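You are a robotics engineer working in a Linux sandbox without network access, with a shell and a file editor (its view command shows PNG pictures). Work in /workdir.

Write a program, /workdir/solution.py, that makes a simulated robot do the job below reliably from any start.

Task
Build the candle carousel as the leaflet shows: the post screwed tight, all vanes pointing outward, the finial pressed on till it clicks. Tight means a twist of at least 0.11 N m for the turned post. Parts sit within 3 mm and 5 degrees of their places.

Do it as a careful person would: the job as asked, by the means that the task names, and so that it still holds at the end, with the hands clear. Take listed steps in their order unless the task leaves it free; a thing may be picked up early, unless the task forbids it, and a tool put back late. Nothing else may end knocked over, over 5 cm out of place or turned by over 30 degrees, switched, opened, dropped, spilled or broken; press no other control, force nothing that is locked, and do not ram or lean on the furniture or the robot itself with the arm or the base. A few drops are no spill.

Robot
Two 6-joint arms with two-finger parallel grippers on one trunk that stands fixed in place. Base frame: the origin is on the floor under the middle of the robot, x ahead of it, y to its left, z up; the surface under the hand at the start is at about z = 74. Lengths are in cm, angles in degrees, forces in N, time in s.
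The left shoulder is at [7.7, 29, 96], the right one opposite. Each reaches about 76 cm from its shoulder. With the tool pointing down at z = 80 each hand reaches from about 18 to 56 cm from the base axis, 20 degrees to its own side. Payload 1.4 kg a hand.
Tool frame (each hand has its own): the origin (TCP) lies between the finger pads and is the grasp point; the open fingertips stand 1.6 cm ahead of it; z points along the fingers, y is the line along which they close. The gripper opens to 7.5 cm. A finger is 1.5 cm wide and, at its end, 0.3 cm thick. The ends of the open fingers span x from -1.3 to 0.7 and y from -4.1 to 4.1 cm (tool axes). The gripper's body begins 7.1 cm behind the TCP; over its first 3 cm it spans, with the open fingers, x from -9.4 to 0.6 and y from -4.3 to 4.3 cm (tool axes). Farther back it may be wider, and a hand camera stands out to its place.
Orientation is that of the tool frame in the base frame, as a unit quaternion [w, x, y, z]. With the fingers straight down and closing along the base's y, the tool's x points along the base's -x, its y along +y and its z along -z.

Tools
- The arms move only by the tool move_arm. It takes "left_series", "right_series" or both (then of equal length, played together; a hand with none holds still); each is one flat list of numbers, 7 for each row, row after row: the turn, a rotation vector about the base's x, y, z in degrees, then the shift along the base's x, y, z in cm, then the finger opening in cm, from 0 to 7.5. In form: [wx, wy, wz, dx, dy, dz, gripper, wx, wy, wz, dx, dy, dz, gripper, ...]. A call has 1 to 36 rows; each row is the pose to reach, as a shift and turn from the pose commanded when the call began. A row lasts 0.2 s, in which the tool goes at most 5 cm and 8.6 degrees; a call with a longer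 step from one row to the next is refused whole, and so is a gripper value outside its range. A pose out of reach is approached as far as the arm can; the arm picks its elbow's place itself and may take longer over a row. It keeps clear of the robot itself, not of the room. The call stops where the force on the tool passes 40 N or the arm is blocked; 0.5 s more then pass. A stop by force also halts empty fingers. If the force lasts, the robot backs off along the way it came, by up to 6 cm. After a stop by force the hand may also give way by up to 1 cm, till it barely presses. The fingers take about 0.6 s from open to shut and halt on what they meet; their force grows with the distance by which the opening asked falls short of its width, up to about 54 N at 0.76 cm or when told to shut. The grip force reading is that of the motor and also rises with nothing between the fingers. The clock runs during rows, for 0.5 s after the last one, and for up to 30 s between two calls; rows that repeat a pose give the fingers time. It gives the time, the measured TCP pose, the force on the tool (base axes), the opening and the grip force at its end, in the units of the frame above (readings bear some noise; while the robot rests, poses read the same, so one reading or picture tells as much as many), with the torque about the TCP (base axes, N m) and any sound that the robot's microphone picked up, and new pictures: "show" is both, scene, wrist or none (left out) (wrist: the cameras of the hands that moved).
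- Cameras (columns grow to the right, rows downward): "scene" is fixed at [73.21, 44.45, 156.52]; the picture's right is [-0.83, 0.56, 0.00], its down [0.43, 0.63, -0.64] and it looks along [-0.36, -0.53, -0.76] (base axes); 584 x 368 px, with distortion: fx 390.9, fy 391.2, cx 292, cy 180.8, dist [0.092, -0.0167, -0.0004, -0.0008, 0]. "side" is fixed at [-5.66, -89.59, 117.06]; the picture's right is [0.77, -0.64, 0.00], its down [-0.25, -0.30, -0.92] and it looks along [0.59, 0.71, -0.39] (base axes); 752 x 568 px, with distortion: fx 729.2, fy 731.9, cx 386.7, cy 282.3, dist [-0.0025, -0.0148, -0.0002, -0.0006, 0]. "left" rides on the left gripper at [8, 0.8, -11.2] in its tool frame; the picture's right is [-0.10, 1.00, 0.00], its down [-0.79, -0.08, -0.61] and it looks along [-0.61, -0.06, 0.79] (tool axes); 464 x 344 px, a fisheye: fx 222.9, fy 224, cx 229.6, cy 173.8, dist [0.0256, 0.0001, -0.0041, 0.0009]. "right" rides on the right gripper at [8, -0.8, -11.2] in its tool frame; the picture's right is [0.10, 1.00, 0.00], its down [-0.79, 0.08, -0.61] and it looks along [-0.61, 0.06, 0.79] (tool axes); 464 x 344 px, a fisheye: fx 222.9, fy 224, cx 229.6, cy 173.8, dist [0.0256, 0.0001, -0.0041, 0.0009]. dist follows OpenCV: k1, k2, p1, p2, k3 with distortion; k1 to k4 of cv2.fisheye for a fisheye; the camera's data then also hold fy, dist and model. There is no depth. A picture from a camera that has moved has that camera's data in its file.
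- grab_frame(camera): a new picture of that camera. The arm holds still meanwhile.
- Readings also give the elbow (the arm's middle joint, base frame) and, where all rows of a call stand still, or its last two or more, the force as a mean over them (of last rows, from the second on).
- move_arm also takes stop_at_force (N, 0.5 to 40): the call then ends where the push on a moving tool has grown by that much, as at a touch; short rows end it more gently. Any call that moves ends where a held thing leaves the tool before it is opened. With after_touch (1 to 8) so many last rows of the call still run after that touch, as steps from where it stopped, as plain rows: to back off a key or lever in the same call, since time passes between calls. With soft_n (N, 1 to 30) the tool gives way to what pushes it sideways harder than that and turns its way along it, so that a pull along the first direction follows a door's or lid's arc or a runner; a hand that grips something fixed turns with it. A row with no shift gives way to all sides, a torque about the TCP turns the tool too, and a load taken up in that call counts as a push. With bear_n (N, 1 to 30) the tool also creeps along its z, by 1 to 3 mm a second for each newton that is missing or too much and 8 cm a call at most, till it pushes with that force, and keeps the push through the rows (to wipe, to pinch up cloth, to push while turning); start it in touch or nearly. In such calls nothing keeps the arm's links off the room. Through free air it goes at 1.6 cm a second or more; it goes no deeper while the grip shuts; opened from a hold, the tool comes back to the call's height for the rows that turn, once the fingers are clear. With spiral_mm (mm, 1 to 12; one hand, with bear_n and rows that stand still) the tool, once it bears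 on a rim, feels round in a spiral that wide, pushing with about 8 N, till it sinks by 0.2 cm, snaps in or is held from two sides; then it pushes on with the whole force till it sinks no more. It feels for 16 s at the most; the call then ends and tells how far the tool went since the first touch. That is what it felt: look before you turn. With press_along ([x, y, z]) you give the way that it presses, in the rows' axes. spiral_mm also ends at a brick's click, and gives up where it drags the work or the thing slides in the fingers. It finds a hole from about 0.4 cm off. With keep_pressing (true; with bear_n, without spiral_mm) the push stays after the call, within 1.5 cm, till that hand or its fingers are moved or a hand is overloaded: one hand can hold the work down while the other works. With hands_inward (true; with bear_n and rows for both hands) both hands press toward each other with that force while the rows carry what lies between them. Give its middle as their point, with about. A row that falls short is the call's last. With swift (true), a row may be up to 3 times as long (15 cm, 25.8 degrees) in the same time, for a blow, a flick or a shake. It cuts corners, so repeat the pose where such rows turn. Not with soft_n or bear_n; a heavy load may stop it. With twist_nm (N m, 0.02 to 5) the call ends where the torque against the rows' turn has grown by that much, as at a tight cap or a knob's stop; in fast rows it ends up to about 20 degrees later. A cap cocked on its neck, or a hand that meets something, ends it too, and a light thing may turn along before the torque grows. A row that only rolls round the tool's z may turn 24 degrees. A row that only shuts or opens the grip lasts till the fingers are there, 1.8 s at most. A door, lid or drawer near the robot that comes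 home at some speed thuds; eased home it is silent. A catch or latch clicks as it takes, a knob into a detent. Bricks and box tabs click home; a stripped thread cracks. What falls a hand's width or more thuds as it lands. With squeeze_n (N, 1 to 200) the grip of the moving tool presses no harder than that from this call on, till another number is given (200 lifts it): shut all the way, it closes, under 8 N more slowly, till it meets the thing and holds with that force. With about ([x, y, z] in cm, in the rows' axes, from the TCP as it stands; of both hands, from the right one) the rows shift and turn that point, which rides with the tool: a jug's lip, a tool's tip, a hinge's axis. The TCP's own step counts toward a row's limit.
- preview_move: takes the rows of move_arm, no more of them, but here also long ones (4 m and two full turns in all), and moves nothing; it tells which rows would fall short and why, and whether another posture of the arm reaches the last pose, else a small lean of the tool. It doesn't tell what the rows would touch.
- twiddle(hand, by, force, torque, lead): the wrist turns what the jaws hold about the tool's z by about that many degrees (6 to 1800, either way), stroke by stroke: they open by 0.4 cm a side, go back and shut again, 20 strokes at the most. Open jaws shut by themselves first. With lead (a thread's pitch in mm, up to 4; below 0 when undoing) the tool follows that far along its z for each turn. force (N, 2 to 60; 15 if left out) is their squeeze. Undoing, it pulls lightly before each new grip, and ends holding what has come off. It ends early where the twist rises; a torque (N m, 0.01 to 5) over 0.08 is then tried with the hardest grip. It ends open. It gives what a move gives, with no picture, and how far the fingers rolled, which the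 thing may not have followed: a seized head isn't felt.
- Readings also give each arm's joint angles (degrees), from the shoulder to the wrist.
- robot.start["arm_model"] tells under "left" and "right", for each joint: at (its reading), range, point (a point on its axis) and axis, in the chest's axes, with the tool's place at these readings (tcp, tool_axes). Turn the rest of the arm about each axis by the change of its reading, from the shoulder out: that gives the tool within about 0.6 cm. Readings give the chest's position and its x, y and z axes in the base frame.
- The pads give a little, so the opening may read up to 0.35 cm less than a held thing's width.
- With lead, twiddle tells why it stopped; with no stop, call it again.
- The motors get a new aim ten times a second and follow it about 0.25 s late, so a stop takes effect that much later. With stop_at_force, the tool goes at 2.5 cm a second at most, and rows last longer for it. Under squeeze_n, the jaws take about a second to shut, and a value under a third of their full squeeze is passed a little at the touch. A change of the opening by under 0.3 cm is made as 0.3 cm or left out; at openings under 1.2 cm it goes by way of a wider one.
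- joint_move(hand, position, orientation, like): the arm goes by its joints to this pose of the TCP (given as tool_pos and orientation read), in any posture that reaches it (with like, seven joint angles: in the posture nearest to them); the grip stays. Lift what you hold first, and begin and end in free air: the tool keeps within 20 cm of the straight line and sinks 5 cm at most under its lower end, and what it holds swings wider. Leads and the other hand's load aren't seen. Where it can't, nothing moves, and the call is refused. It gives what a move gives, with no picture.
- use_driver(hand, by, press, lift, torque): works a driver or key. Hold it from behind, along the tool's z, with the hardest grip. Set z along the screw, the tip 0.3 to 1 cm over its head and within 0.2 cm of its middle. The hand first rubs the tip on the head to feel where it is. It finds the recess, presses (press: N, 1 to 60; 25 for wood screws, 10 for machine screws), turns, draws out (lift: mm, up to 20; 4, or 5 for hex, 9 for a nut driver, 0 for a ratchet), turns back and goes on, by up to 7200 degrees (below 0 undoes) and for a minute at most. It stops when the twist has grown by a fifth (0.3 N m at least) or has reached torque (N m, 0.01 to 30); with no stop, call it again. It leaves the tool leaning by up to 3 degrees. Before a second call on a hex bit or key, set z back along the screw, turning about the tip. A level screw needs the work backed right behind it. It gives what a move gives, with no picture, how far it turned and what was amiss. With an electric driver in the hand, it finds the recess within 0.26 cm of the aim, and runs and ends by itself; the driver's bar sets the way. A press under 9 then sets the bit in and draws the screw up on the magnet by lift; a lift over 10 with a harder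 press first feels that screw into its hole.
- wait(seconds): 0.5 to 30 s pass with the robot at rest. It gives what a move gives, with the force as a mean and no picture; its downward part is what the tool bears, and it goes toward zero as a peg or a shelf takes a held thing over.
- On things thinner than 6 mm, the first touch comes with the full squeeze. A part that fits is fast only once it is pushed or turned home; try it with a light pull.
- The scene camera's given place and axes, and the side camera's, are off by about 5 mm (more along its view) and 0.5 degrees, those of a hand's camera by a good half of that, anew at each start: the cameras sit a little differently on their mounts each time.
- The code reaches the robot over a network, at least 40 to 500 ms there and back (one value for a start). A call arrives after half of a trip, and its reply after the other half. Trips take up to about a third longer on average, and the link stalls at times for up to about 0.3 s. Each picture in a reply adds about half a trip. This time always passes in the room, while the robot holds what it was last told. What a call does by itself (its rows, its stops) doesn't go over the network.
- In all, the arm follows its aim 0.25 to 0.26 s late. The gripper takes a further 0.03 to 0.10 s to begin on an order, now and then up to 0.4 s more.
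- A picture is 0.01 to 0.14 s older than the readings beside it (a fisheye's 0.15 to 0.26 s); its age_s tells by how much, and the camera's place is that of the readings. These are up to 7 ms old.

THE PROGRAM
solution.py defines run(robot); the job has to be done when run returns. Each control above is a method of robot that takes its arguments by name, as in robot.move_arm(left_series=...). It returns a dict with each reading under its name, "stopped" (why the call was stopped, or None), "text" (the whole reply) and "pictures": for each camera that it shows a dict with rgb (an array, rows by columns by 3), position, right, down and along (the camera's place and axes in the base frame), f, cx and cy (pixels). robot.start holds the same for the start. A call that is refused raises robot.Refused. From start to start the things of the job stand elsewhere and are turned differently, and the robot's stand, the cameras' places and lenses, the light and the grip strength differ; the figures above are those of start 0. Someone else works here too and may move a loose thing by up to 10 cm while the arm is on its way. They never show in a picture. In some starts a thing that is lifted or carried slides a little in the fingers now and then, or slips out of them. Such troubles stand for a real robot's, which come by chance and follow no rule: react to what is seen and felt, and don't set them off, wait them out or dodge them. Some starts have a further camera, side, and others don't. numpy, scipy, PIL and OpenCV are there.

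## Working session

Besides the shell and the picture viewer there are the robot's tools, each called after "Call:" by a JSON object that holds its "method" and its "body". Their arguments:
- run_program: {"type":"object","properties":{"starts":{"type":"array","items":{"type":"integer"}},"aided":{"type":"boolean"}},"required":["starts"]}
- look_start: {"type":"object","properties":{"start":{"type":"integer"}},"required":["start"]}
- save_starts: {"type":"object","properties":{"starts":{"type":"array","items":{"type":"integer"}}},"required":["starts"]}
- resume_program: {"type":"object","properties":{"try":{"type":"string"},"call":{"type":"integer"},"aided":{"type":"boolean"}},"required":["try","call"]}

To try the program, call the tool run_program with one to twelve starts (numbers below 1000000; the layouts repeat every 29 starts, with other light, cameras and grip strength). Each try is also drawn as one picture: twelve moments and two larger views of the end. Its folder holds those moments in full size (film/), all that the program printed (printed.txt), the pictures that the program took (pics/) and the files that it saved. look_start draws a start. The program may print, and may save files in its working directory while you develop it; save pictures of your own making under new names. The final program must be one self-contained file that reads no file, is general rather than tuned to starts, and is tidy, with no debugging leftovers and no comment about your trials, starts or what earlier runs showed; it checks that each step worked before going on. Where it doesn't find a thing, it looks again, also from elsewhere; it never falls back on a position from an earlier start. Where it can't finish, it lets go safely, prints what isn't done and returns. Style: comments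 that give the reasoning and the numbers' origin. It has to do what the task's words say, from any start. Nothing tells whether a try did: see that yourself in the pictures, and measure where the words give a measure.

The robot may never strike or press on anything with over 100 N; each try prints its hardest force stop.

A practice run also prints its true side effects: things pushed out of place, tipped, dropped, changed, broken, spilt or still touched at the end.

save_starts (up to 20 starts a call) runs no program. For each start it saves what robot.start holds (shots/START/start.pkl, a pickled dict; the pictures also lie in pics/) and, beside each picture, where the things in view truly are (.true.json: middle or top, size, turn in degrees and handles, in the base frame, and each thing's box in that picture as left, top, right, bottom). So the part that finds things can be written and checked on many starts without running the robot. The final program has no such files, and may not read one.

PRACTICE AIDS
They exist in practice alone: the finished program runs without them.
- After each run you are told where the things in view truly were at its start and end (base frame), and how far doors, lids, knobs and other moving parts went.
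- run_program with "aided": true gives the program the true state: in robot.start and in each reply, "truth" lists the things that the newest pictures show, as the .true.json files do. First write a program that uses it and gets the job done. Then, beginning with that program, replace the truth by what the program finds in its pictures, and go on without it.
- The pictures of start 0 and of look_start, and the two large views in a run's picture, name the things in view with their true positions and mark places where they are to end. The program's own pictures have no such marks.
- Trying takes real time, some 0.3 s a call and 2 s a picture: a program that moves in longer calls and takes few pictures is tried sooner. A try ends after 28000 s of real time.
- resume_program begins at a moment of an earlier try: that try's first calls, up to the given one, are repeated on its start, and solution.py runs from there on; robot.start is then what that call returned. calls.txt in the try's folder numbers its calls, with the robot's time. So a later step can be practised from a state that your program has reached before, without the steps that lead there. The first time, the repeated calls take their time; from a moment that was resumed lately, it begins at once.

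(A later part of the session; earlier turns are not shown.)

```bash
cd /workdir && cat src/80_hands.py src/85_fit.py src/90_job.py dev/common.py; cat dev/a1.py dev/a3.py dev/a4.py dev/a5.py dev/a6.py
```

```text
# ---------------------------------------------------------------------------------------------
# Handling: choosing grasps, picking parts up and putting them down.
# ---------------------------------------------------------------------------------------------

BACK_OFF, LIFT = 3.5, 3.0       # cm from which a hand comes to a part, and a part to its place
HOP = 2.5                       # what speaks against putting a part down on the way (see rate)


class Lost(Failed):
    """A part is not where it was thought to be."""

    def __init__(self, part):
        super().__init__(f"the {part.kind} is not where it was")
        self.part = part


class Hands(Survey):
    site = None     # where the carousel is built

    # ----- planning -----

    def rate(self, arm, poses, grasps, which, scene, rise=LIFT):
        """What speaks against holding a part at each of its poses (..., 4, 4) in each of the grasps:
        joints near their ends and little room. Infinite where the hand can't get there and away."""
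        tools = poses[..., None, :, :] @ grasps.poses[which]
        shape, tools = tools.shape[:-2], tools.reshape(-1, 4, 4)
        opening = np.broadcast_to(grasps.opening[which], shape).ravel()
        cost, k = np.zeros(len(tools)), np.arange(len(tools))
        for way, least in ((lambda T: T, 0.08), (lambda T: T @ shift(z=-BACK_OFF), 0.4), (lambda T: shift(z=rise) @ T, 0.2)):
            joints = arm.solve(way(tools[k]))
            spare = spare_range(joints)
            k, joints, spare = k[spare > 0], joints[spare > 0], spare[spare > 0]
            room = self.room(arm, joints, scene, opening[k]) if len(k) else spare
            cost[k] += 1.5 / (spare + 2) + 0.1 / np.maximum(room, least)
            k = k[room > least]
        out = np.full(len(tools), np.inf)
        out[k] = cost[k]
        return out.reshape(shape)

    def rests(self, part, scene):
        """Poses in which the part could be put down, each in all the turns that look the same."""
        ways = [ROUND] if part.kind in ("hub", "socket", "post", "finial") else []
        if part.kind in LIES:
            flips = turn(Z, np.zeros(2) if part.kind == "vane" else np.array([0, 180]))
            ways += [yaw @ LIES[part.kind] @ flips for yaw in turn(Z, np.arange(0, 360, 20))]
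        points = self.bench_points(1.5, 0.0)
        local = moved(inverse(self.bench.pose), points)
        free = np.minimum(scene.clearance(spheres(points + UP)[:, None], 12), local[:, 0] + 1.5)
        free = np.minimum(free, norm(points - self.site) - 14)
        out = []
        for way in ways:
            need = 2 + norm((moved(way[0], part.shape.marks - part.shape.middle) - way[0, :3, 3])[:, :2]).max()
            if way is ways[0] or way is ways[-1] or out and len(way) != len(out[-1]):
                spots = []
                for arm in self.arms:
                    reach = norm(points[:, :2] - (6, 30 * arm.side))
                    worth = np.where(free > need, np.minimum(free - need, 2.5) - np.abs(reach - 39) / 4, -np.inf)
                    for _ in range(3):
                        if worth.max() > -6:
                            spots.append(points[np.argmax(worth)])
                            worth[norm(points - spots[-1]) < 8] = -np.inf
            middle = moved(way[0], part.shape.middle[None])[0] * (1, 1, 0)
            out += [shift(*(spot - middle)) @ way for spot in spots]
        return out

    def choose(self, part, seats, rise, clear_site=False):
        """How to go on with a loose part: the arm, the grasp, the part's pose in the turn that the
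        grasp refers to, and where to put it down first (None if it can go straight to a seat)."""
        grasps, scene = GRASPS[part.kind], self.obstacles(but=[part])
        every, fitting = np.arange(len(grasps.cost)), np.flatnonzero(grasps.fits)
        if part.kind not in ("vane", "base", "hub") and part.tilt > 3:     # so that the pads can close level
            part.pose = frame(-UP, part.pose[:3, 2], part.pose[:3, 3])
        here = part.pose @ grasps.turns
        picks = np.array([self.rate(arm, here, grasps, every, scene) for arm in self.arms]) + grasps.cost
        picks += self.random.uniform(0, 1.5 * part.tries, picks.shape)      # after a failure, try another way
        finish = np.full((2, len(every)), np.inf)
        finish[:, fitting] = [self.rate(arm, seats, grasps, fitting, scene, rise).min(0) for arm in self.arms]
        onward, spot = finish + (np.inf if clear_site else 0), None
        if (picks.min(1) + onward).min() > HOP + 2.5 and part.kind != "base":
            rests = self.rests(part, scene)
            first = np.cumsum([0] + [len(r) for r in rests[:-1]])
            at = np.array([np.minimum.reduceat(self.rate(arm, np.concatenate(rests), grasps, every, scene), first)
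                           for arm in self.arms])
            later = finish if np.isfinite(finish).any() else np.where(grasps.fits, 0, np.inf)[None]
            for _ in range(3):      # the least still to come from each rest, over up to three more picks
                rest_cost = (at + grasps.cost + later[:, None]).min((0, 2)) + HOP
                via = at + rest_cost[:, None]
                later = np.minimum(later, via.min(1))
            spot = np.where(via.min(1) < onward, via.argmin(1), -1)
            onward = np.minimum(onward, via.min(1))
        total = picks + onward[:, None]
        if not np.isfinite(total.min()):
            raise Failed(f"no way was found to take the {part.kind}")
        a, k, g = np.unravel_index(np.argmin(total), total.shape)
        return self.arms[a], g, grasps.turns[k], None if spot is None or spot[a, g] < 0 else rests[spot[a, g]]

    # ----- looking closely -----

    def look(self, arms, doubts, reaches=(7, 5, 3, 2)):
        """Take a picture with each of these hands, and fit the things in doubts and the hands to them.
        Returns for each thing how well the pictures bear it out, or None if they show too little."""
        self.views = [self.snap(arm) for arm in arms]
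        marks = [t for t in self.things() if t not in doubts and (t.in_hand is None or any(a.held is t for a in arms))
                 and min(norm(t.middle - v.pose[:3, 3]) for v in self.views) < 30 + t.shape.size]
        adjust(self.views, doubts, self.things(), reaches, marks)
        for view in self.views:
            view.arm.fix = view.pose @ inverse(view.model) @ view.fix
        scene = Solids.join(t.solids() for t in self.things())
        shares = {t: support(self.views, t, scene) for t in doubts}
        return {t: share if count > 12 else None for t, (share, count) in shares.items()}

    def expect(self, arms, doubts, reaches=(7, 5, 3, 2)):
        """Look, and raise Lost for a thing that plainly isn't there."""
        before = {t: (t.pose, t.seat) for t in doubts}
        shares = self.look(arms, doubts, reaches)
        trace("look", [(t.kind, shares[t] and round(shares[t], 2), np.round(t.pose[:3, 3] - before[t][0][:3, 3], 2)) for t in doubts])
        for t, share in shares.items():
            if share is not None and share < 0.33:
                t.pose, t.seat = before[t]
                carry_along(self.parts)
                raise Lost(t)
        return shares

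    # ----- picking and placing -----

    def set_grip(self, arm, opening, **options):
        arm.grip = float(np.clip(opening, 0, 7.5))
        return self.send(arm, np.array([arm.aim] * 3), **options)

    def reach(self, arm, T, opening=None, but=()):
        """Bring the tool to a pose by a free way, with the other arm out of it."""
        arm.fix = np.eye(4)
        if opening is not None:
            arm.grip = arm.gap = opening
        goal = arm.solve(T)
        if spare_range(goal) < -3:
            raise Failed(f"the {arm.name} arm can't reach that far")
        other = self.other(arm)
        if other.held is None and other.solids().clearance(arm.spheres(goal), 9) < 8:
            self.rest(other)
        if not self.travel(arm, goal, but):
            self.rest(other)
            if not self.travel(arm, goal, but):
                raise Failed(f"the {arm.name} arm has no free way")

    def pick(self, arm, part, grasp, twist):
        grasps = GRASPS[part.kind]
        hold = twist @ grasps.poses[grasp]
        trace("pick", part.kind, arm.name, grasp, np.round(part.middle, 1), round(angle((part.pose @ hold)[:3, 2], -UP)))
        self.reach(arm, part.pose @ hold @ shift(z=-BACK_OFF), grasps.opening[grasp])
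        self.expect([arm], {part: part.doubt / 2})
        self.glide(arm, part.pose @ hold @ shift(z=-1.2))
        self.expect([arm], {part: part.doubt / 4}, (4, 3, 2))
        self.glide(arm, part.pose @ hold, 0.3)
        miss = self.trim(arm, part.pose @ hold, FINGERTIP * UP, (2, 2, 2, 0.13, 0.13, 0.11), 2)
        self.set_grip(arm, 0, squeeze_n=grasps.squeeze)
        self.set_grip(arm, 0)
        trace("closed", round(miss, 1), arm.gap, numbers(inverse(part.pose @ hold) @ arm.pose))
        if not -0.4 < arm.gap - grasps.width[grasp] < 0.25 or arm.gap < 0.08:
            self.let_go(arm, grasps.opening[grasp])
            raise Lost(part)
        # The pads square the part up and centre it; in their plane it stays where it lay.
        slid = numbers(inverse(arm.pose) @ part.pose @ hold) * (0, 1, 0, 1, 0, 1)
        arm.held, part.in_hand, arm.grasp = part, motion(slid) @ inverse(hold), grasp
        self.glide(arm, shift(z=LIFT) @ arm.pose)
        self.expect([arm], {part: GRIPPED})

    def let_go(self, arm, opening, away=BACK_OFF):
        """Open and draw back along the fingers."""
        if arm.held is not None:
            arm.held.in_hand, arm.held = None, None
        self.set_grip(arm, opening)
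        for back in np.arange(away, 0.9, -1):
            if spare_range(arm.solve(arm.pose @ shift(z=-back))) > -4:
                return self.glide(arm, arm.pose @ shift(z=-back))

    def best_of(self, arm, poses, rise):
        """That one of the held part's possible poses which suits the arm best, as it now holds it."""
        part, grasps = arm.held, GRASPS[arm.held.kind]
        as_held = Grasps([(inverse(part.in_hand), grasps.width[arm.grasp], grasps.slack[arm.grasp], 0, True)], 0)
        scene = self.obstacles(but=[part])
        cost = self.rate(arm, poses, as_held, [0], scene, rise)[:, 0]
        if not np.isfinite(cost.min()):     # it sits a little otherwise than planned
            joints = arm.solve(poses @ as_held.poses[0])
            cost = np.where(spare_range(joints) > -3, 0, np.inf)
            cost[cost == 0] = -self.room(arm, joints[cost == 0], scene, as_held.opening[0])
            if cost.min() > 0.15:
                raise Failed(f"the {part.kind} can't be brought to its place as it is held")
        return int(np.argmin(cost))

    def put_down(self, arm, poses):
        part = arm.held
        pose = poses[self.best_of(arm, poses, LIFT)]
        trace("put", part.kind, np.round(pose[:3, 3], 1), round(angle(pose[:3, 2], UP)))
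        self.reach(arm, shift(z=LIFT) @ pose @ inverse(part.in_hand))
        self.expect([arm], {part: GRIPPED / 2})
        self.glide(arm, shift(z=0.7) @ pose @ inverse(part.in_hand))
        self.glide(arm, shift(z=-0.1) @ pose @ inverse(part.in_hand), 0.25, learn=False)
        trace("down", numbers(inverse(pose) @ part.pose))
        if part.pose[2, 3] > pose[2, 3] + 0.1:
            self.glide(arm, shift(z=pose[2, 3] - part.pose[2, 3] - 0.1) @ arm.pose, 0.25, learn=False)
        if abs(pose[2, 2]) > 0.99:
            part.pose = frame(part.pose[:3, 0], UP, np.r_[part.pose[:2, 3], TABLE])
        self.let_go(arm, GRASPS[part.kind].opening[arm.grasp])
        self.expect([arm], {part: part.doubt})

    def fetch(self, part, seats, rise):
        """Get the part into a hand in a grasp that can take it to one of the seats. Returns the arm."""
        for _ in range(5):
            arm, grasp, twist, rest = self.choose(part, seats, rise)
            self.pick(arm, part, grasp, twist)
            if rest is None:
                return arm
            self.put_down(arm, rest)
        raise Failed(f"the {part.kind} could not be turned the right way")


# ---------------------------------------------------------------------------------------------
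# Fitting: one hand brings a part over its seat while both cameras watch the gap.
# ---------------------------------------------------------------------------------------------

class Fitter(Hands):
    def watch(self, arm, point, tools):
        """Put the other hand's camera where it best sees round a point, clear of this arm at these tool poses."""
        other, ring = self.other(arm), point + np.vstack([circle(0.9, 0.1, 8), circle(0.9, 0.5, 8, 0.5)])
        swept = [arm.solids(joints, 4.5) for joints in arm.solve(tools) if np.isfinite(joints).all()]
        scene = Solids.join([t.solids() for t in self.things()] + [arm.solids()])
        eye = arm.pose @ arm.camera
        known = self.in_sight(eye[None], ring)[1][0] * ~scene.hide(ring, eye[:3, 3])[:, None, None]
        other.fix = np.eye(4)
        return [arm, other] if self.viewpoint(other, ring, known, (12, 24), scene, swept) else [arm]

    def line_up(self, arm, eyes, host, seat, height, tip):
        """Hold the part at a height over its seat, its tip (a point of its own) on the seat's axis."""
        part = arm.held
        for attempt in range(4):
            self.expect(eyes, {t: t.doubt / (4 if attempt else 2) for t in [part] + host.line()}, (5, 3, 2, 2))
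            off = moved(inverse(host.pose @ seat) @ part.pose, tip[None])[0] - tip - height * UP
            trace("off", off, round(angle(part.pose[:3, 2], host.pose[:3, 2]), 1))
            shot(self, part, 3, moved(part.pose, tip[None])[0])
            if np.hypot(*off[:2]) < 0.06 and abs(off[2]) < 0.15 or attempt == 3:
                return off
            goal = host.pose @ seat @ shift(z=height) @ inverse(part.in_hand)
            if norm(off) > 0.5:
                self.glide(arm, goal, 0.3)
            trace("trim", self.trim(arm, goal, moved(part.in_hand, tip[None])[0], (1, 1, 1.5, 0.04, 0.04, 0.1), 3))

    def present(self, arm, host, seats, entry, tip):
        """Bring the held part to just over where it enters its seat. Returns the seat and the hands that watch."""
        part = arm.held
        seat = seats[self.best_of(arm, host.pose @ seats, entry + 1.3)]
        tools = host.pose @ seat @ shift(z=[entry + 1.3, 0]) @ inverse(part.in_hand)
        self.reach(arm, tools[0])
        eyes = self.watch(arm, moved(host.pose @ seat, tip[None] + entry * UP)[0], np.vstack([tools[1:], tools[1:] @ shift(z=-BACK_OFF)]))
        self.line_up(arm, eyes, host, seat, entry + 0.3, tip)
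        return seat, eyes


# ---------------------------------------------------------------------------------------------
# The job, in the leaflet's order.
# ---------------------------------------------------------------------------------------------

class Job(Fitter):
    def the(self, kind):
< truncated lines 267-269 >
...  def choose_site(self):
        """Between the racks, where both hands reach and one can stand upright over the post."""
        points = moved(self.bench.pose, box(np.arange(7, 22, 0.5), np.arange(-12, 12, 0.5), (0,)))
        points = points[self.bench.solids().clearance(spheres(points + UP)[:, None], 15) > 10.3]
        near, far = np.sort(cdist(points[:, :2], [(6, 30), (6, -30)])).T
        overhang = np.maximum(10.5 - moved(inverse(self.bench.pose), points)[:, 0], 0)
        cost = np.maximum(near - 42, 0) + 0.15 * np.abs(far - 44) + 0.3 * overhang + np.maximum(33 - points[:, 0], 0)
        self.site = points[np.argmin(cost)]

    def seats(self, kind):
        """The poses in which the next part of this kind can sit, as the carousel stands or will stand."""
        base = self.the("base").pose if self.the("base").fitted else shift(*self.site)
        return base @ {"base": ROUND, "post": shift(z=BASE_TOP) @ ROUND, "hub": shift(z=15.9) @ ROUND,
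                       "socket": (BASE_HOLES[:, None] @ shift(z=-DISH) @ ROUND).reshape(-1, 4, 4),
                       "taper": (BASE_HOLES[:, None] @ shift(z=0.3) @ ROUND).reshape(-1, 4, 4),
                       "vane": shift(z=15.9) @ ROUND @ HUB_HOLES[0], "finial": shift(z=15.9 + HUB_BOSS) @ ROUND}[kind]

    def clear_site(self):
        for part in self.parts:
            if part.kind not in ("base", "taper") and norm((moved(part.pose, part.shape.marks) - self.site)[:, :2]).min() < 12:
                arm, grasp, twist, rest = self.choose(part, self.seats(part.kind), LIFT, clear_site=True)
                self.pick(arm, part, grasp, twist)
                self.put_down(arm, rest)

    def move_base(self):
        base = self.the("base")
        self.put_down(self.fetch(base, self.seats("base"), LIFT), self.seats("base"))
        base.fitted = True


import pickle, time, sys, os
np.set_printoptions(precision=2, suppress=True, linewidth=170)
class Tap:
    def __init__(s, robot): s.r, s.start, s.n, s.Refused, s.log, s.truth = robot, robot.start, 0, robot.Refused, [], robot.start.get('truth')
    def __getattr__(s, k):
        f = getattr(s.r, k)
        def g(**kw):
            r = f(**kw); s.n += 1; s.truth = r.get('truth') or s.truth
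            s.log.append((s.n, k, kw, {a: b for a, b in r.items() if a not in ('pictures', 'truth')}))
            return r
        return g
class Pk(pickle.Pickler):
    def persistent_id(s, o):
        if isinstance(o, Tap): return 'robot'
        if isinstance(o, Shape): return 'S' + [k for k, v in SHAPES.items() if v is o][0]
        if isinstance(o, type) and o.__name__ in ('Arm', 'View', 'Thing', 'Solids', 'Survey', 'Job', 'Hands', 'Fitter', 'Cell', 'Grasps') : return 'C' + o.__name__
class Un(pickle.Unpickler):
    robot = None
    def persistent_load(s, k): return s.robot if k == 'robot' else SHAPES[k[1:]] if k[0] == 'S' else globals()[k[1:]]
def dump(o, fn):
    with open(fn, 'wb') as f: Pk(f).dump(o)
def undump(fn, robot=None):
    u = Un(open(fn, 'rb')); u.robot = robot; return u.load()
def overlay(view, things, z=2, col=(0, 255, 0)):
    im = cv2.resize(view.image, None, fx=z, fy=z, interpolation=cv2.INTER_CUBIC); im = (255 * (im / 255.) ** .8).astype(np.uint8)
    scene = Solids.join(t.solids() for t in things)
    for t in things:
        for p in view.outline(t, scene)[1]: cv2.circle(im, (int((p[0] + .5) * z * 16 - 8), int((p[1] + .5) * z * 16 - 8)), 14, col, -1, cv2.LINE_AA, 4)
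    return im
def sheet(ims, cols, fn='/workdir/v/a.png'):
    ims = list(ims)
    while len(ims) % cols: ims.append(ims[0] * 0)
    cv2.imwrite(fn, np.vstack([np.hstack(ims[j:j + cols]) for j in range(0, len(ims), cols)])[..., ::-1])
def crop(view, t, things, cm=3.5, size=300, draw=True, point=None):
    P = moved(inverse(view.pose), (t.middle if point is None else point)[None]); u, v = view.project(P)[0]; h = cm * view.focal[0] / norm(P[0]); z = size / (2 * h)
    M = np.array([[z, 0, size / 2 - z * u], [0, z, size / 2 - z * v]]); im = cv2.warpAffine(view.image, M, (size, size), flags=cv2.INTER_CUBIC)
    im = (255 * (im / 255.) ** .75).astype(np.uint8); scene = Solids.join(o.solids() for o in things)
    for o in (things if draw == 'all' else [t] if draw else []):
        for p in view.outline(o, scene)[1]:
            q = M @ np.r_[p, 1]
            if 0 <= q[0] < size and 0 <= q[1] < size: cv2.circle(im, (int(q[0] * 16), int(q[1] * 16)), 16, (0, 255, 0), -1, cv2.LINE_AA, 4)
    return im

T0 = time.time()
class Trace:
    robot = None; f = None
    def __call__(s, *a):
        line = ' '.join(str(x) for x in a).replace('array', '').replace('np.float64', '')
        if s.robot is None: return print(line)
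        s.f = s.f or open('trace.txt', 'w')
        s.f.write(f'[{s.robot.n} {time.time() - T0:.0f}s] {line}\n'); s.f.flush()
trace = Trace()
View.fix = np.eye(4)

def save(c, name):
    c.calls = c.robot.n; c.log = c.robot.log; dump(c, name + '.pkl'); trace('SAVED', name, c.calls)
def resume(robot, fn):
    robot = Tap(robot); trace.robot = robot; c = undump('/workdir/runs/' + fn + '.pkl', robot); robot.n = c.calls; c.note(robot.start); return c
def said(r, *skip):
    known = ('time', 'left_', 'right_', 'chest', 'left joints', 'right joints', 'taken', 'stops so far')
    return ' | '.join(l for l in r['text'].split('\n') if not l.startswith(known) and 'truth' not in l[:8])[:400]
SHOTS = []
def shot(c, t, cm=3.0, point=None):
    for v in c.views: SHOTS.append(crop(v, t, c.things(), cm, 260, 'all', point))
    sheet(SHOTS[-24:], 6, 'shots.png')
Arm.strain = np.zeros(6)
Thing.host = Thing.seat = None
def probe(c,part,host,seats,entry,tip,pushes,deeper=0.,dip=.5):
    arm=c.fetch(part,host.pose@seats,entry+1.3); save(c,'got')
    seat,eyes=c.present(arm,host,seats,entry,tip)
    def state(tag,r):
        trace(tag,numbers(inverse(host.pose@seat)@part.pose),r[arm.name+'_ft_force'],arm.gap,said(r))
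    at=lambda h: host.pose@seat@shift(z=h)@inverse(part.in_hand)
    for attempt in range(4):
        r=c.glide(arm,at(entry-dip),0.15,learn=False); state('dip',r)
        c.expect(eyes,{t:t.doubt/4 for t in [part]+host.line()},(5,3,2,2)); state('seen',r); shot(c,part,3,moved(part.pose,tip[None])[0])
        if (inverse(host.pose@seat)@part.pose)[2,3]<entry-.2: break
        c.glide(arm,at(entry+.3),0.2); c.line_up(arm,eyes,host,seat,entry+.25,tip)
    else: raise Failed('no entry')
    for push in pushes:
        if np.hypot(*(inverse(host.pose@seat)@part.pose)[:2,3])>.5: raise Failed('slipped')
        r=c.glide(arm,at(-deeper if not push else min(0,(inverse(host.pose@seat)@part.pose)[2,3])),0.15,learn=False,push=push); state(push,r)
    r=c.glide(arm,arm.pose,learn=False); state('relax',r)
    c.let_go(arm,GRASPS[part.kind].opening[arm.grasp])
    c.expect(eyes,{part:LYING/3,**{t:t.doubt/4 for t in host.line()}},(5,3,2,2)); state('seen',r); shot(c,part,3,moved(part.pose,tip[None])[0])
    part.host,part.seat=host,inverse(host.pose)@part.pose
    return seat
def save(c, name):
    c.calls = c.robot.n + getattr(c, 'base_calls', 0); c.log = c.robot.log; dump(c, name + '.pkl'); trace('SAVED', name, c.calls)
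def run(robot):
    robot=Tap(robot); trace.robot=robot; c=Job(robot)
    try:
        c.survey(); save(c,'survey'); trace([(t.kind,round(t.share,2)) for t in c.parts])
        c.choose_site(); c.clear_site(); save(c,'cleared')
        c.move_base(); save(c,'base')
        post=c.the('post'); arm=c.fetch(post,c.seats('post'),2.3); save(c,'post')
    except Failed as e: trace('FAILED',e); print('FAILED',e); save(c,'failed')
    print('t',round(time.time()-T0),round(time.process_time()),robot.n)
def run(robot):
    c=resume(robot,'015_start0/on'); robot=c.robot
    try:
        arm=c.arms[0]; post=arm.held; base=c.the('base'); seat,eyes=c.tmp
        def state(tag,r):
            trace(tag,numbers(inverse(base.pose@seat)@post.pose),r[arm.name+'_ft_force'],r[arm.name+'_moment'],r[arm.name+'_finger_gap'],r['time'],said(r))
        r=c.glide(arm,base.pose@seat@shift(z=.2)@inverse(post.in_hand),0.15,learn=False,push=3); state('push',r)
        r=c.glide(arm,arm.pose,0.15,learn=False); state('relax',r)
        c.let_go(arm,4.6)
        c.expect(eyes,{post:np.array([1,1,1e-3,.1,.1,.3]),base:STANDING/3},(5,3,2,2)); state('seen',r); shot(c,post,3,post.pose[:3,3])
        c.rest(arm); arm=c.arms[1]; eye=c.arms[0]
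        hold=GRASPS['post'].poses[0]
        turns=np.arange(-360,361,6.)
        P=frame(np.array([1.,0,0]),UP,post.pose[:3,3])
        q=arm.solve(P@turn(Z,turns)@hold); ok=(spare_range(q)>0); trace(ok.astype(int))
        lab,n=ndimage.label(ok); k=np.flatnonzero(lab==np.argmax(np.bincount(lab)[1:])+1); a0,a1=turns[k[-1]],turns[k[0]]; trace(a0,a1)
        arm.grip=arm.gap=4.6; c.reach(arm,P@turn(Z,a0)@hold@shift(z=-6.5)); c.set_grip(arm,4.6)
        c.expect([arm],{post:np.array([1,1,1e-3,.2,.2,.1]),base:STANDING/2})
        eyes=c.watch(arm,post.pose[:3,3],np.vstack([P@turn(Z,np.linspace(a0,a1,8))@hold]))
        for s in range(7):
            P=frame(np.array([1.,0,0]),UP,post.pose[:3,3])
            c.glide(arm,P@turn(Z,a0)@hold); c.trim(arm,P@turn(Z,a0)@hold,np.zeros(3),(2,2,3,.15,.15,.2),1)
            c.set_grip(arm,0,squeeze_n=18); r=c.set_grip(arm,0); state('shut',r)
            T=arm.pose; b0=base.pose.copy()
            for part in np.array_split(np.arange(-6,a1-a0-1,-6.),4):
                r=c.follow(arm,arm.solve(P@turn(Z,a0+part)@hold),learn=False,push=6)
                trace('  turn',part[-1],numbers(inverse(P@turn(Z,a0+part[-1])@hold)@arm.pose),arm.aim-arm.strain-arm.read,r['right_ft_force'],r['right_moment'],said(r))
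            c.glide(arm,arm.pose,0.15,learn=False)
            r=c.set_grip(arm,4.6)
            c.expect(eyes,{post:np.array([1,1,1e-3,.2,.2,.3]),base:STANDING},(7,5,3,2,2)); state('seen',r); shot(c,post,3,post.pose[:3,3]); trace('base turn',numbers(inverse(b0)@base.pose))
            save(c,'s%d'%s)
            P=frame(np.array([1.,0,0]),UP,post.pose[:3,3])
            c.follow(arm,arm.solve(P@turn(Z,np.linspace(a1,a0,30))@hold))
    except Failed as e: trace('FAILED',e); print('FAILED',e); save(c,'failed')
def run(robot):
    c=resume(robot,'018_start0/s6'); robot=c.robot
    try:
        arm=c.arms[1]; post=c.the('post'); base=c.the('base'); hold=GRASPS['post'].poses[0]; eyes=c.arms
        P=frame(np.array([1.,0,0]),UP,post.pose[:3,3]); a1=-78; a0=90
        c.follow(arm,arm.solve(P@turn(Z,np.linspace(a1,a0,26))@hold))
        for sq,push in ((30,8),(200,14)):
            P=frame(np.array([1.,0,0]),UP,post.pose[:3,3])
            c.glide(arm,P@turn(Z,a0)@hold); c.trim(arm,P@turn(Z,a0)@hold,np.zeros(3),(2,2,3,.15,.15,.2),1)
            c.set_grip(arm,0,squeeze_n=sq); r=c.set_grip(arm,0); b0=base.pose.copy()
            for a in (2,4,6,9,12,16,20,30):
                r=c.glide(arm,P@turn(Z,a0-a)@hold,learn=False,push=push)
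                trace('  turn',a,numbers(inverse(P@turn(Z,a0-a)@hold)@arm.pose),arm.aim-arm.strain-arm.read,r['right_ft_force'],r['right_moment'],r['right_grasp_force'],said(r))
            c.glide(arm,arm.pose,0.15,learn=False)
            r=c.set_grip(arm,4.6); a0-=30
            c.expect(eyes,{post:np.array([1,1,1e-3,.2,.2,.3]),base:STANDING},(7,5,3,2,2)); trace('base turn',numbers(inverse(b0)@base.pose),numbers(inverse(base.pose)@post.pose))
            save(c,'q%d'%sq)
    except Failed as e: trace('FAILED',e); print('FAILED',e); save(c,'failed')
def holes(c,thing):
    H=BASE_HOLES if thing.kind=='base' else HUB_HOLES
    points=moved(thing.pose,circle(H[0,:2,3]@H[0,:2,3]*0+norm(H[0,:2,3]),H[0,2,3],12)); known=np.zeros((12,3,3))
    scene=Solids.join(t.solids() for t in c.parts if t is not thing)
    eyes=[a for a in c.arms if c.viewpoint(a,points,known,(16,26),scene)]
    c.look(eyes,{thing:thing.doubt}); turn_to_holes(c.views,thing); carry_along(c.parts); c.expect(eyes,{thing:thing.doubt/2})
def run(robot):
    c=resume(robot,'019_start0/q200'); robot=c.robot
    try:
        arm=c.arms[1]; post=c.the('post'); base=c.the('base')
        post.host,post.seat=base,shift(z=BASE_TOP-.05); carry_along(c.parts)
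        c.let_go(arm,4.6,7); holes(c,base); trace('base',numbers(base.pose)); save(c,'holes')
        free=list(range(4))
        for part in [t for t in c.parts if t.kind=='socket']:
            seats=(BASE_HOLES[free][:,None]@shift(z=-DISH)@ROUND).reshape(-1,4,4)
            arm=c.fetch(part,base.pose@seats,DISH+1.3)
            seat,eyes=c.present(arm,base,seats,DISH,np.zeros(3))
            def state(tag,r):
                trace(tag,numbers(inverse(base.pose@seat@shift(z=0))@part.pose),r[arm.name+'_ft_force'],said(r))
            for attempt in range(4):
                r=c.glide(arm,base.pose@seat@shift(z=DISH-.4)@inverse(part.in_hand),0.15,learn=False); state('dip',r)
                c.expect(eyes,{part:GRIPPED/4,base:STANDING/4},(5,3,2,2)); state('seen',r); shot(c,part,3,part.pose[:3,3])
                if (inverse(base.pose@seat)@part.pose)[2,3]<DISH-.15: break
                c.glide(arm,base.pose@seat@shift(z=DISH+.3)@inverse(part.in_hand),0.2); c.line_up(arm,eyes,base,seat,DISH+.25,np.zeros(3))
            for push in (0,4,10):
                r=c.glide(arm,base.pose@seat@inverse(part.in_hand),0.15,learn=False,push=push); state(push,r)
            r=c.glide(arm,arm.pose,learn=False); state('relax',r)
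            c.let_go(arm,3.4)
            c.expect(eyes,{part:LYING/3,base:STANDING/4},(5,3,2,2)); state('seen',r); shot(c,part,3,part.pose[:3,3])
            part.host,part.seat=base,seat; carry_along(c.parts)
            free.remove(np.argmin(norm(BASE_HOLES[:,:2,3]-seat[:2,3]))); save(c,'sock%d'%(4-len(free)))
    except Failed as e: trace('FAILED',e); print('FAILED',e); save(c,'failed')
def run(robot):
    c=resume(robot,'020_start0/sock3'); robot=c.robot
    try:
        post=c.the('post'); base=c.the('base')
        for t in c.parts:
            if t.kind=='taper': t.pose=t.pose@shift(z=-.33)
        arm=c.arms[0]
        r=robot.move_arm(left_series=[0,0,0,0,0,1,arm.grip,0,0,3,0,0,2,arm.grip]); c.note(r); trace('before',arm.read,r['time']); c.renew_aim(arm); trace('after',arm.read,said(robot.log[-1][3]),robot.log[-1][3]['time'],arm.gap)
        c.glide(arm,shift(z=2)@arm.pose); trace(arm.aim-arm.read,arm.gap)
        part=[t for t in c.parts if t.kind=='socket' and not t.host][0]
        used=[t.seat[:2,3] for t in c.parts if t.kind=='socket' and t.host]
        free=BASE_HOLES[cdist(BASE_HOLES[:,:2,3],used).min(1)>2]
        probe(c,part,base,(free[:,None]@shift(z=-DISH)@ROUND).reshape(-1,4,4),DISH,np.zeros(3),(0,)); save(c,'sock4')
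        for k,(part,host) in enumerate(zip([t for t in c.parts if t.kind=='taper'],[t for t in c.parts if t.kind=='socket'])):
            probe(c,part,host,shift(z=1.4)@ROUND,CUP_TOP-1.4,np.zeros(3),(0,3,8),.3); save(c,'tap%d'%k)
        probe(c,c.the('hub'),post,shift(z=14.2)@ROUND,POST_TIP-14.2,np.zeros(3),(0,3),.3); save(c,'hub')
    except Failed as e: trace('FAILED',e); print('FAILED',e); save(c,'failed')
```

```bash
cd /workdir && ls runs/022_start0 runs/022_start0/pics | head -60; cat runs/022_start0/trace.txt | cut -c1-220 | head -120; cat shapefit.py
```

```text
runs/022_start0:
calls.txt
failed.pkl
film
film.png
got.pkl
pics
printed.txt
shots.png
sock4.pkl
solution.py
tap0.pkl
tap1.pkl
tap2.pkl
trace.txt

runs/022_start0/pics:
449_left.json
449_left.png
454_left.json
454_left.png
456_left.json
456_left.png
461_left.json
461_left.png
464_left.json
464_left.png
469_left.json
469_left.png
472_right.json
472_right.png
474_right.json
474_right.png
481_right.json
481_right.png
485_right.json
485_right.png
486_left.json
486_left.png
491_right.json
491_right.png
492_left.json
492_left.png
494_right.json
494_right.png
495_left.json
495_left.png
500_right.json
500_right.png
501_left.json
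501_left.png
504_right.json
504_right.png
506_right.json
506_right.png
513_right.json
513_right.png
516_right.json
516_right.png
517_left.json
[397 140s] before [ 38.06  18.47 126.73   3.67  57.18 -41.69] 800.8
[398 140s] after [ 37.98  18.57 126.86   3.72  57.01 -41.36]  801.7 3.44
[399 141s] [-0.3  -1.26 -1.61  1.39 -0.89 -0.48] 3.44
[399 142s] pick socket left 8 [63.1  5.4 75.7] 44
[401 145s] look [('socket', (0.69), ([ 0.09, -0.11, -0.  ]))]
[403 147s] look [('socket', (0.6), ([ 0.08, -0.08,  0.  ]))]
[406 150s] closed 0.6 1.84 [-0.04  0.17  0.04 -0.12 -0.04 -0.06]
[408 152s] look [('socket', (0.68), ([-0.1 ,  0.04, -0.  ]))]
[408 152s] put socket [ 43.9 -24.4  74. ] 0
[410 159s] look [('socket', (0.64), ([-0.3 , -0.21, -0.01]))]
[412 162s] down [ 0.02 -0.31  0.06 -0.01 -0.05 -0.18]
[415 165s] look [('socket', (0.59), ([-0.15,  0.98,  0.  ]))]
[415 165s] pick socket right 3 [ 43.8 -23.5  75.6] 24
[418 171s] look [('socket', (0.82), ([-0.04,  0.11, -0.  ]))]
[420 172s] look [('socket', (0.83), ([ 0.01, -0.02, -0.  ]))]
[425 178s] closed 1.7 1.88 [-0.16  0.85 -0.29  0.33  0.02  0.11]
[427 180s] look [('socket', (0.85), ([ 0.06,  0.33, -0.13]))]
[427 180s] SAVED got 427
[431 192s] look [('socket', (0.78), ([-0.  , -0.09, -0.01])), ('base', (0.86), ([-0.04, -0.03,  0.  ]))]
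[431 192s] off [-0.16 -0.06  0.78] 1.1
[435 198s] trim 1.0889201100442303
[437 199s] look [('socket', (0.84), ([-0.04,  0.03,  0.03])), ('base', (0.86), ([-0.  ,  0.02, -0.  ]))]
[437 199s] off [-0.05 -0.02 -0.  ] 0.6
[438 202s] dip [ 0.51  0.15  0.06  0.02 -0.04  0.75] [-7.6, -1.7, 4.9] 1.86 
[440 203s] look [('socket', (0.78), ([0.03, 0.02, 0.03])), ('base', (0.87), ([-0., -0., -0.]))]
[440 203s] seen [ 0.68  0.14  0.13  0.05 -0.02  0.78] [-7.6, -1.7, 4.9] 1.86 
[441 207s] 0 [-0.12 -0.    0.02  0.06  0.01  0.01] [2.3, -2.5, 4.6] 1.86 
[442 209s] relax [-0.12 -0.    0.02  0.06  0.01  0.  ] [1.3, -3.5, 5.2] 1.86 
[446 213s] look [('socket', (0.71), ([-0.02, -0.08, -0.01])), ('base', (0.9), ([-0.  , -0.05,  0.  ]))]
[446 213s] seen [-0.26 -0.21  0.43  0.04 -0.03 -0.01] [1.3, -3.5, 5.2] 3.36 
[446 213s] SAVED sock4 446
[446 214s] pick taper right 6 [45.8  7.  78. ] 34
[449 224s] look [('taper', (0.83), ([-0.06, -0.01,  0.01]))]
[451 226s] look [('taper', (0.86), ([-0.01, -0.01, -0.02]))]
[455 230s] closed 0.9 1.27 [-0.07 -0.46 -0.09 -0.02 -0.14  0.15]
[457 233s] look [('taper', (0.87), ([-0.04,  0.07, -0.  ]))]
[457 233s] SAVED got 457
[461 244s] look [('taper', (0.76), ([ 0.22, -0.38, -0.07])), ('socket', (0.57), ([ 0.02, -0.05, -0.02])), ('base', (0.88), ([-0.01,  0.08,  0.  ]))]
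[461 244s] off [-0.1  -0.02  0.86] 0.5
[465 249s] trim 0.8908800845869091
[467 250s] look [('taper', (0.69), ([-0.11,  0.13, -0.01])), ('socket', (0.65), ([0.01, 0.04, 0.13])), ('base', (0.84), ([ 0.01, -0.03,  0.  ]))]
[467 250s] off [ 0.12  0.13 -0.19] 0.7
[470 253s] trim 1.1973077043977298
[472 254s] look [('taper', (0.74), ([-0.01, -0.03, -0.09])), ('socket', (0.66), ([0.01, 0.01, 0.02])), ('base', (0.86), ([ 0.01, -0.01,  0.  ]))]
[472 254s] off [-0.07  0.04  0.01] 0.4
[474 256s] trim 0.9111571146483755
[476 257s] look [('taper', (0.69), ([0.02, 0.01, 0.07])), ('socket', (0.69), ([-0.01,  0.01,  0.01])), ('base', (0.85), ([-0.01,  0.01,  0.  ]))]
[476 257s] off [-0.   -0.06  0.15] 0.4
[477 259s] dip [ 0.06 -0.02 -0.15  0.02 -0.01  1.27] [0.7, -0.9, 4.2] 1.27 
[479 260s] look [('taper', (0.62), ([ 0.04, -0.04,  0.05])), ('socket', (0.67), ([0.03, 0.01, 0.01])), ('base', (0.88), ([ 0.01, -0.  ,  0.  ]))]
[479 260s] seen [-0.15  0.34 -0.3  -0.03 -0.03  1.31] [0.7, -0.9, 4.2] 1.27 
[480 264s] 0 [-0.09 -0.22 -0.06 -0.01 -0.05  0.01] [-0.2, 0.1, 6.5] 1.27 
[481 265s] 3 [ 0.51 -0.02 -0.24 -0.04 -0.03 -0.  ] [-6.1, -2.0, 4.8] 1.27 
[482 267s] 8 [-0.    0.44  0.22 -0.1  -0.01 -0.03] [7.1, 0.5, 4.6] 1.27 
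[483 269s] relax [-0.45  0.17  0.28 -0.03 -0.07  0.07] [6.8, -0.5, -2.8] 1.27 
[487 273s] look [('taper', (0.79), ([-0.05,  0.04, -0.03])), ('socket', (0.69), ([0.01, 0.01, 0.  ])), ('base', (0.89), ([-0.01, -0.  ,  0.  ]))]
[487 273s] seen [ 0.06  0.06  0.43 -0.01 -0.02  0.03] [6.8, -0.5, -2.8] 2.97 
[487 273s] SAVED tap0 487
[487 273s] pick taper left 3 [45.8 14.3 78. ] 24
[490 278s] look [('taper', (0.93), ([ 0.13,  0.26, -0.02]))]
[492 279s] look [('taper', (0.88), ([0.04, 0.18, 0.03]))]
[495 282s] closed 0.8 1.26 [-0.17 -0.05 -0.43 -0.05  0.09  0.01]
[497 283s] look [('taper', (0.7), ([-0.16, -0.26, -0.07]))]
[497 283s] SAVED got 497
[502 293s] look [('taper', (0.77), ([0.21, 0.13, 0.1 ])), ('socket', (0.77), ([0.04, 0.08, 0.01])), ('base', (0.9), ([-0.01,  0.05, -0.  ]))]
[502 293s] off [0.14 0.19 1.11] 1.9
[506 297s] trim 1.6189435140241848
[508 298s] look [('taper', (0.77), ([-0.14, -0.32,  0.07])), ('socket', (0.75), ([ 0.03,  0.  , -0.  ])), ('base', (0.88), ([ 0.03, -0.01, -0.  ]))]
[508 298s] off [0.27 0.14 0.08] 0.6
[511 303s] trim 1.900490134882915
[513 305s] look [('taper', (0.74), ([ 0.02, -0.01, -0.01])), ('socket', (0.78), ([ 0.  , -0.01, -0.01])), ('base', (0.87), ([-0.01, -0.  , -0.  ]))]
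[513 305s] off [ 0.03 -0.07 -0.11] 1.1
[516 311s] trim 0.81147501741805
[518 312s] look [('taper', (0.76), ([-0.07,  0.03, -0.01])), ('socket', (0.75), ([0.  , 0.01, 0.  ])), ('base', (0.88), ([ 0.  , -0.01, -0.  ]))]
[518 312s] off [ 0.02 -0.07 -0.09] 0.4
[519 315s] dip [-0.15 -0.64 -0.1   0.19 -0.05  1.95] [8.2, -2.2, 8.5] 1.26 
[521 316s] look [('taper', (0.74), ([0.11, 0.04, 0.07])), ('socket', (0.79), ([-0.02, -0.03, -0.  ])), ('base', (0.87), ([-0.02, -0.01, -0.  ]))]
[521 316s] seen [ 0.03 -0.97  0.42  0.05 -0.05  2.03] [8.2, -2.2, 8.5] 1.26 
[524 320s] look [('taper', (0.71), ([ 0.03,  0.2 , -0.19])), ('socket', (0.78), ([ 0.01,  0.05, -0.  ])), ('base', (0.88), ([ 0.01,  0.03, -0.  ]))]
[524 320s] off [ 0.1  -0.04 -0.37] 1.2
[527 326s] trim 3.815679057197343
[529 328s] look [('taper', (0.73), ([-0.03, -0.04, -0.01])), ('socket', (0.75), ([-0.  ,  0.02,  0.  ])), ('base', (0.9), ([ 0.01, -0.  , -0.  ]))]
[529 328s] off [ 0.07 -0.04 -0.39] 1.3
[532 333s] trim 5.552309528935773
[534 334s] look [('taper', (0.73), ([ 0.04, -0.03, -0.08])), ('socket', (0.59), ([-0.01,  0.04,  0.03])), ('base', (0.85), ([-0.01, -0.  , -0.  ]))]
[534 334s] off [ 0.14 -0.11 -0.38] 1.4
[537 340s] trim 3.4286084932138294
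[539 341s] look [('taper', (0.7), ([-0.06,  0.03,  0.06])), ('socket', (0.75), ([ 0.03, -0.  , -0.01])), ('base', (0.89), ([ 0.  ,  0.01, -0.  ]))]
[539 341s] off [-0.04 -0.02 -0.28] 1.8
[540 343s] dip [-0.19  0.09 -0.15  0.04  0.01  1.45] [-0.4, -1.4, 3.3] 1.26 
[542 345s] look [('taper', (0.67), ([-0.12, -0.27,  0.1 ])), ('socket', (0.73), ([-0.  , -0.02, -0.  ])), ('base', (0.9), ([ 0.  , -0.01, -0.  ]))]
[542 345s] seen [ 0.7  -0.75 -0.33  0.26  0.17  1.56] [-0.4, -1.4, 3.3] 1.26 
[543 349s] 0 [ 0.47 -0.72  0.08  0.2   0.14  0.2 ] [-1.6, -0.3, 5.1] 1.26 
[544 350s] 3 [ 0.28 -0.5  -0.13  0.27  0.12  0.1 ] [-6.8, 3.2, 5.2] 1.26 
[545 352s] 8 [-0.1  -0.53 -0.09  0.13  0.03 -0.01] [-10.6, 4.3, 11.2] 1.26 
[546 354s] relax [ 0.09 -0.59 -0.11  0.08  0.1   0.12] [-9.4, 2.7, 2.5] 1.26 
[550 358s] look [('taper', (0.64), ([-0.22, -0.08,  0.03])), ('socket', (0.77), ([ 0.  ,  0.01, -0.01])), ('base', (0.89), ([-0.01,  0.  , -0.  ]))]
[550 358s] seen [ 0.91 -3.32 -1.21  0.32  0.07  0.16] [-9.4, 2.7, 2.5] 2.95 
[550 358s] SAVED tap1 550
[550 358s] pick taper left 1 [45.8 21.5 78. ] 12
[552 362s] look [('taper', (0.86), ([-0.04,  0.35,  0.05]))]
[554 363s] look [('taper', (0.74), ([0.11, 0.15, 0.04]))]
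[557 366s] closed 0.5 1.3 [ 0.03  0.35 -0.08  0.05  0.07  0.13]
[559 368s] look [('taper', (0.76), ([-0.01, -0.24, -0.05]))]
[559 368s] SAVED got 559
[561 373s] look [('taper', (0.67), ([-0.04, -0.24,  0.02])), ('socket', (0.7), ([ 0.04,  0.08, -0.01])), ('base', (0.93), ([ 0.  ,  0.04, -0.  ]))]
[561 373s] off [-0.03  0.22  0.97] 1.7
[565 379s] trim 1.8759231594056958
[566 380s] look [('taper', (0.62), ([-0.15, -0.05, -0.07])), ('socket', (0.75), ([0.02, 0.03, 0.  ])), ('base', (0.9), ([ 0.  , -0.01,  0.  ]))]
[566 380s] off [ 0.21  0.06 -0.14] 1.3
[569 383s] trim 1.421045528049234
[570 384s] look [('taper', (0.66), ([-0.07, -0.21, -0.01])), ('socket', (0.75), ([ 0., -0., -0.])), ('base', (0.94), ([ 0.  , -0.01,  0.  ]))]
[570 384s] off [-0.01  0.18  0.13] 1.8
[573 387s] trim 4.220936411836584
[574 387s] look [('taper', (0.6), ([ 0.03, -0.03,  0.  ])), ('socket', (0.72), ([-0.01,  0.02, -0.  ])), ('base', (0.93), ([-0.01,  0.01, -0.  ]))]
[574 387s] off [ 0.11 -0.09  0.11] 1.2
[575 390s] dip [ 0.51 -1.11  0.02  0.29 -0.2   2.  ] [3.3, 0.9, 8.9] 1.3 
[576 391s] look [('taper', (0.49), ([-0.03, -0.06,  0.06])), ('socket', (0.74), ([ 0.,  0., -0.])), ('base', (0.94), ([-0., -0., -0.]))]
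[576 391s] seen [ 1.27 -1.    0.31  0.3  -0.13  2.06] [3.3, 0.9, 8.9] 1.3 
[578 393s] look [('taper', (0.64), ([-0.2 , -0.17, -0.07])), ('socket', (0.76), ([ 0.01, -0.02, -0.02])), ('base', (0.96), ([ 0.01, -0.01, -0.  ]))]
from lab import *
def score(items,shape):
    tot=n=0
    for views,t,others in items:
        t.shape=shape; scene=Solids.join([others,t.solids()])
        for v in views:
            P,uv,nn,outer=v.outline(t,scene)
            if len(P)<5: continue
            off,clear,_=v.edges(uv,nn,outer,3)
            w=20/norm(P).mean()
            tot+=w*(np.minimum(clear*2,1)*np.exp(-.5*(off/.7)**2)).mean(); n+=w
    return tot/n
def fit(items,make,p,refit,steps=(.08,.04,.02,.01),free=None):
    p=np.array(p,float)
    for st in steps:
        for rep in range(2):
            sh=make(p)
            for views,t,others in items:
                t.shape=sh; refit(views,t)
            best=score(items,sh)
            for i in free or range(len(p)):
                for d in (st,-st):
                    ok=False
                    while True:
                        q=p.copy(); q[i]+=d; sc=score(items,make(q))
                        if sc<=best+1e-4: break
                        p,best,ok=q,sc,True
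                    if ok: break
        print(st,round(best,3),p,flush=True)
    return p
if __name__=='__main__':
    c1=undump('runs/012_start1/survey.pkl'); c0=undump('v/det0.pkl'); c2=undump('v/det1.pkl')
    def near(views,t,n=6):
        vs=[v for v in views if v.colours(moved(t.pose,t.shape.marks))[1].all()]
        return sorted(vs,key=lambda v:norm(v.pose[:3,3]-t.middle))[:n]
    def local(views,t,doubt):
        adjust(views,{t:doubt},[t],[3,2],camera_doubt=np.array([.15,.15,.01,.01,.01,.01]))
    none=Solids.around()
    if sys.argv[1]=='socket':
        items=[]
        for c,xy in ((c1,(47.4,9.1)),(c1,(54.5,26.2)),(c0,(30.3,-2.6)),(c0,(30.3,-10.3)),(c0,(63,5.4))):
            t=Thing('socket',shift(*xy,74)); import copy; vs=[copy.copy(v) for v in near(c.views,t,5)]; adjust(vs,{t:STANDING},[t],[6,4,3],camera_doubt=None); items.append((vs,t,none))
        make=lambda p:Shape().turned((0,0),(p[0],0),(p[0],p[1]),(p[2],p[3]),(p[2],p[4]),(p[5],p[6]),(p[5],p[7]),(0,p[7])).round_holes([shift(z=p[7])],p[8]).done()
        fit(items,make,[.85,1.1,1.85,1.25,1.35,.88,1.33,3.25,.7],lambda v,t:local(v,t,STANDING))
        sheet([crop(v,t,[t],cm=2.6) for vs,t,_ in items for v in vs[:3]],5)
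    else:
        items=[]
        for c,lo in ((c1,(35,-18)),(c2,(35,-18)),(c0,(24,-48))):
            cv=Carving(c.views,c.bench,lo,np.add(lo,12)); t=Thing('finial',cv.guesses('finial',1)[0][1]); settle(c.views,t,[c.bench]); items.append((near(c.views,t,7),t,none))
        make=lambda p:Shape().turned((0,0),(p[0],0),(p[1],.8),(p[2],1.6),(p[3],2.4),(p[4],3.3),(.08,p[5]),(0,p[5])).done()
        fit(items,make,[1.03,1.1,1.15,1.0,.6,4.2],lambda v,t:local(v,t,LYING))
        print([(t.tilt,t.pose[2,3]) for _,t,_ in items])
        sheet([crop(v,t,[t],cm=2.8) for vs,t,_ in items for v in vs[:5]],5,'v/b.png')
```

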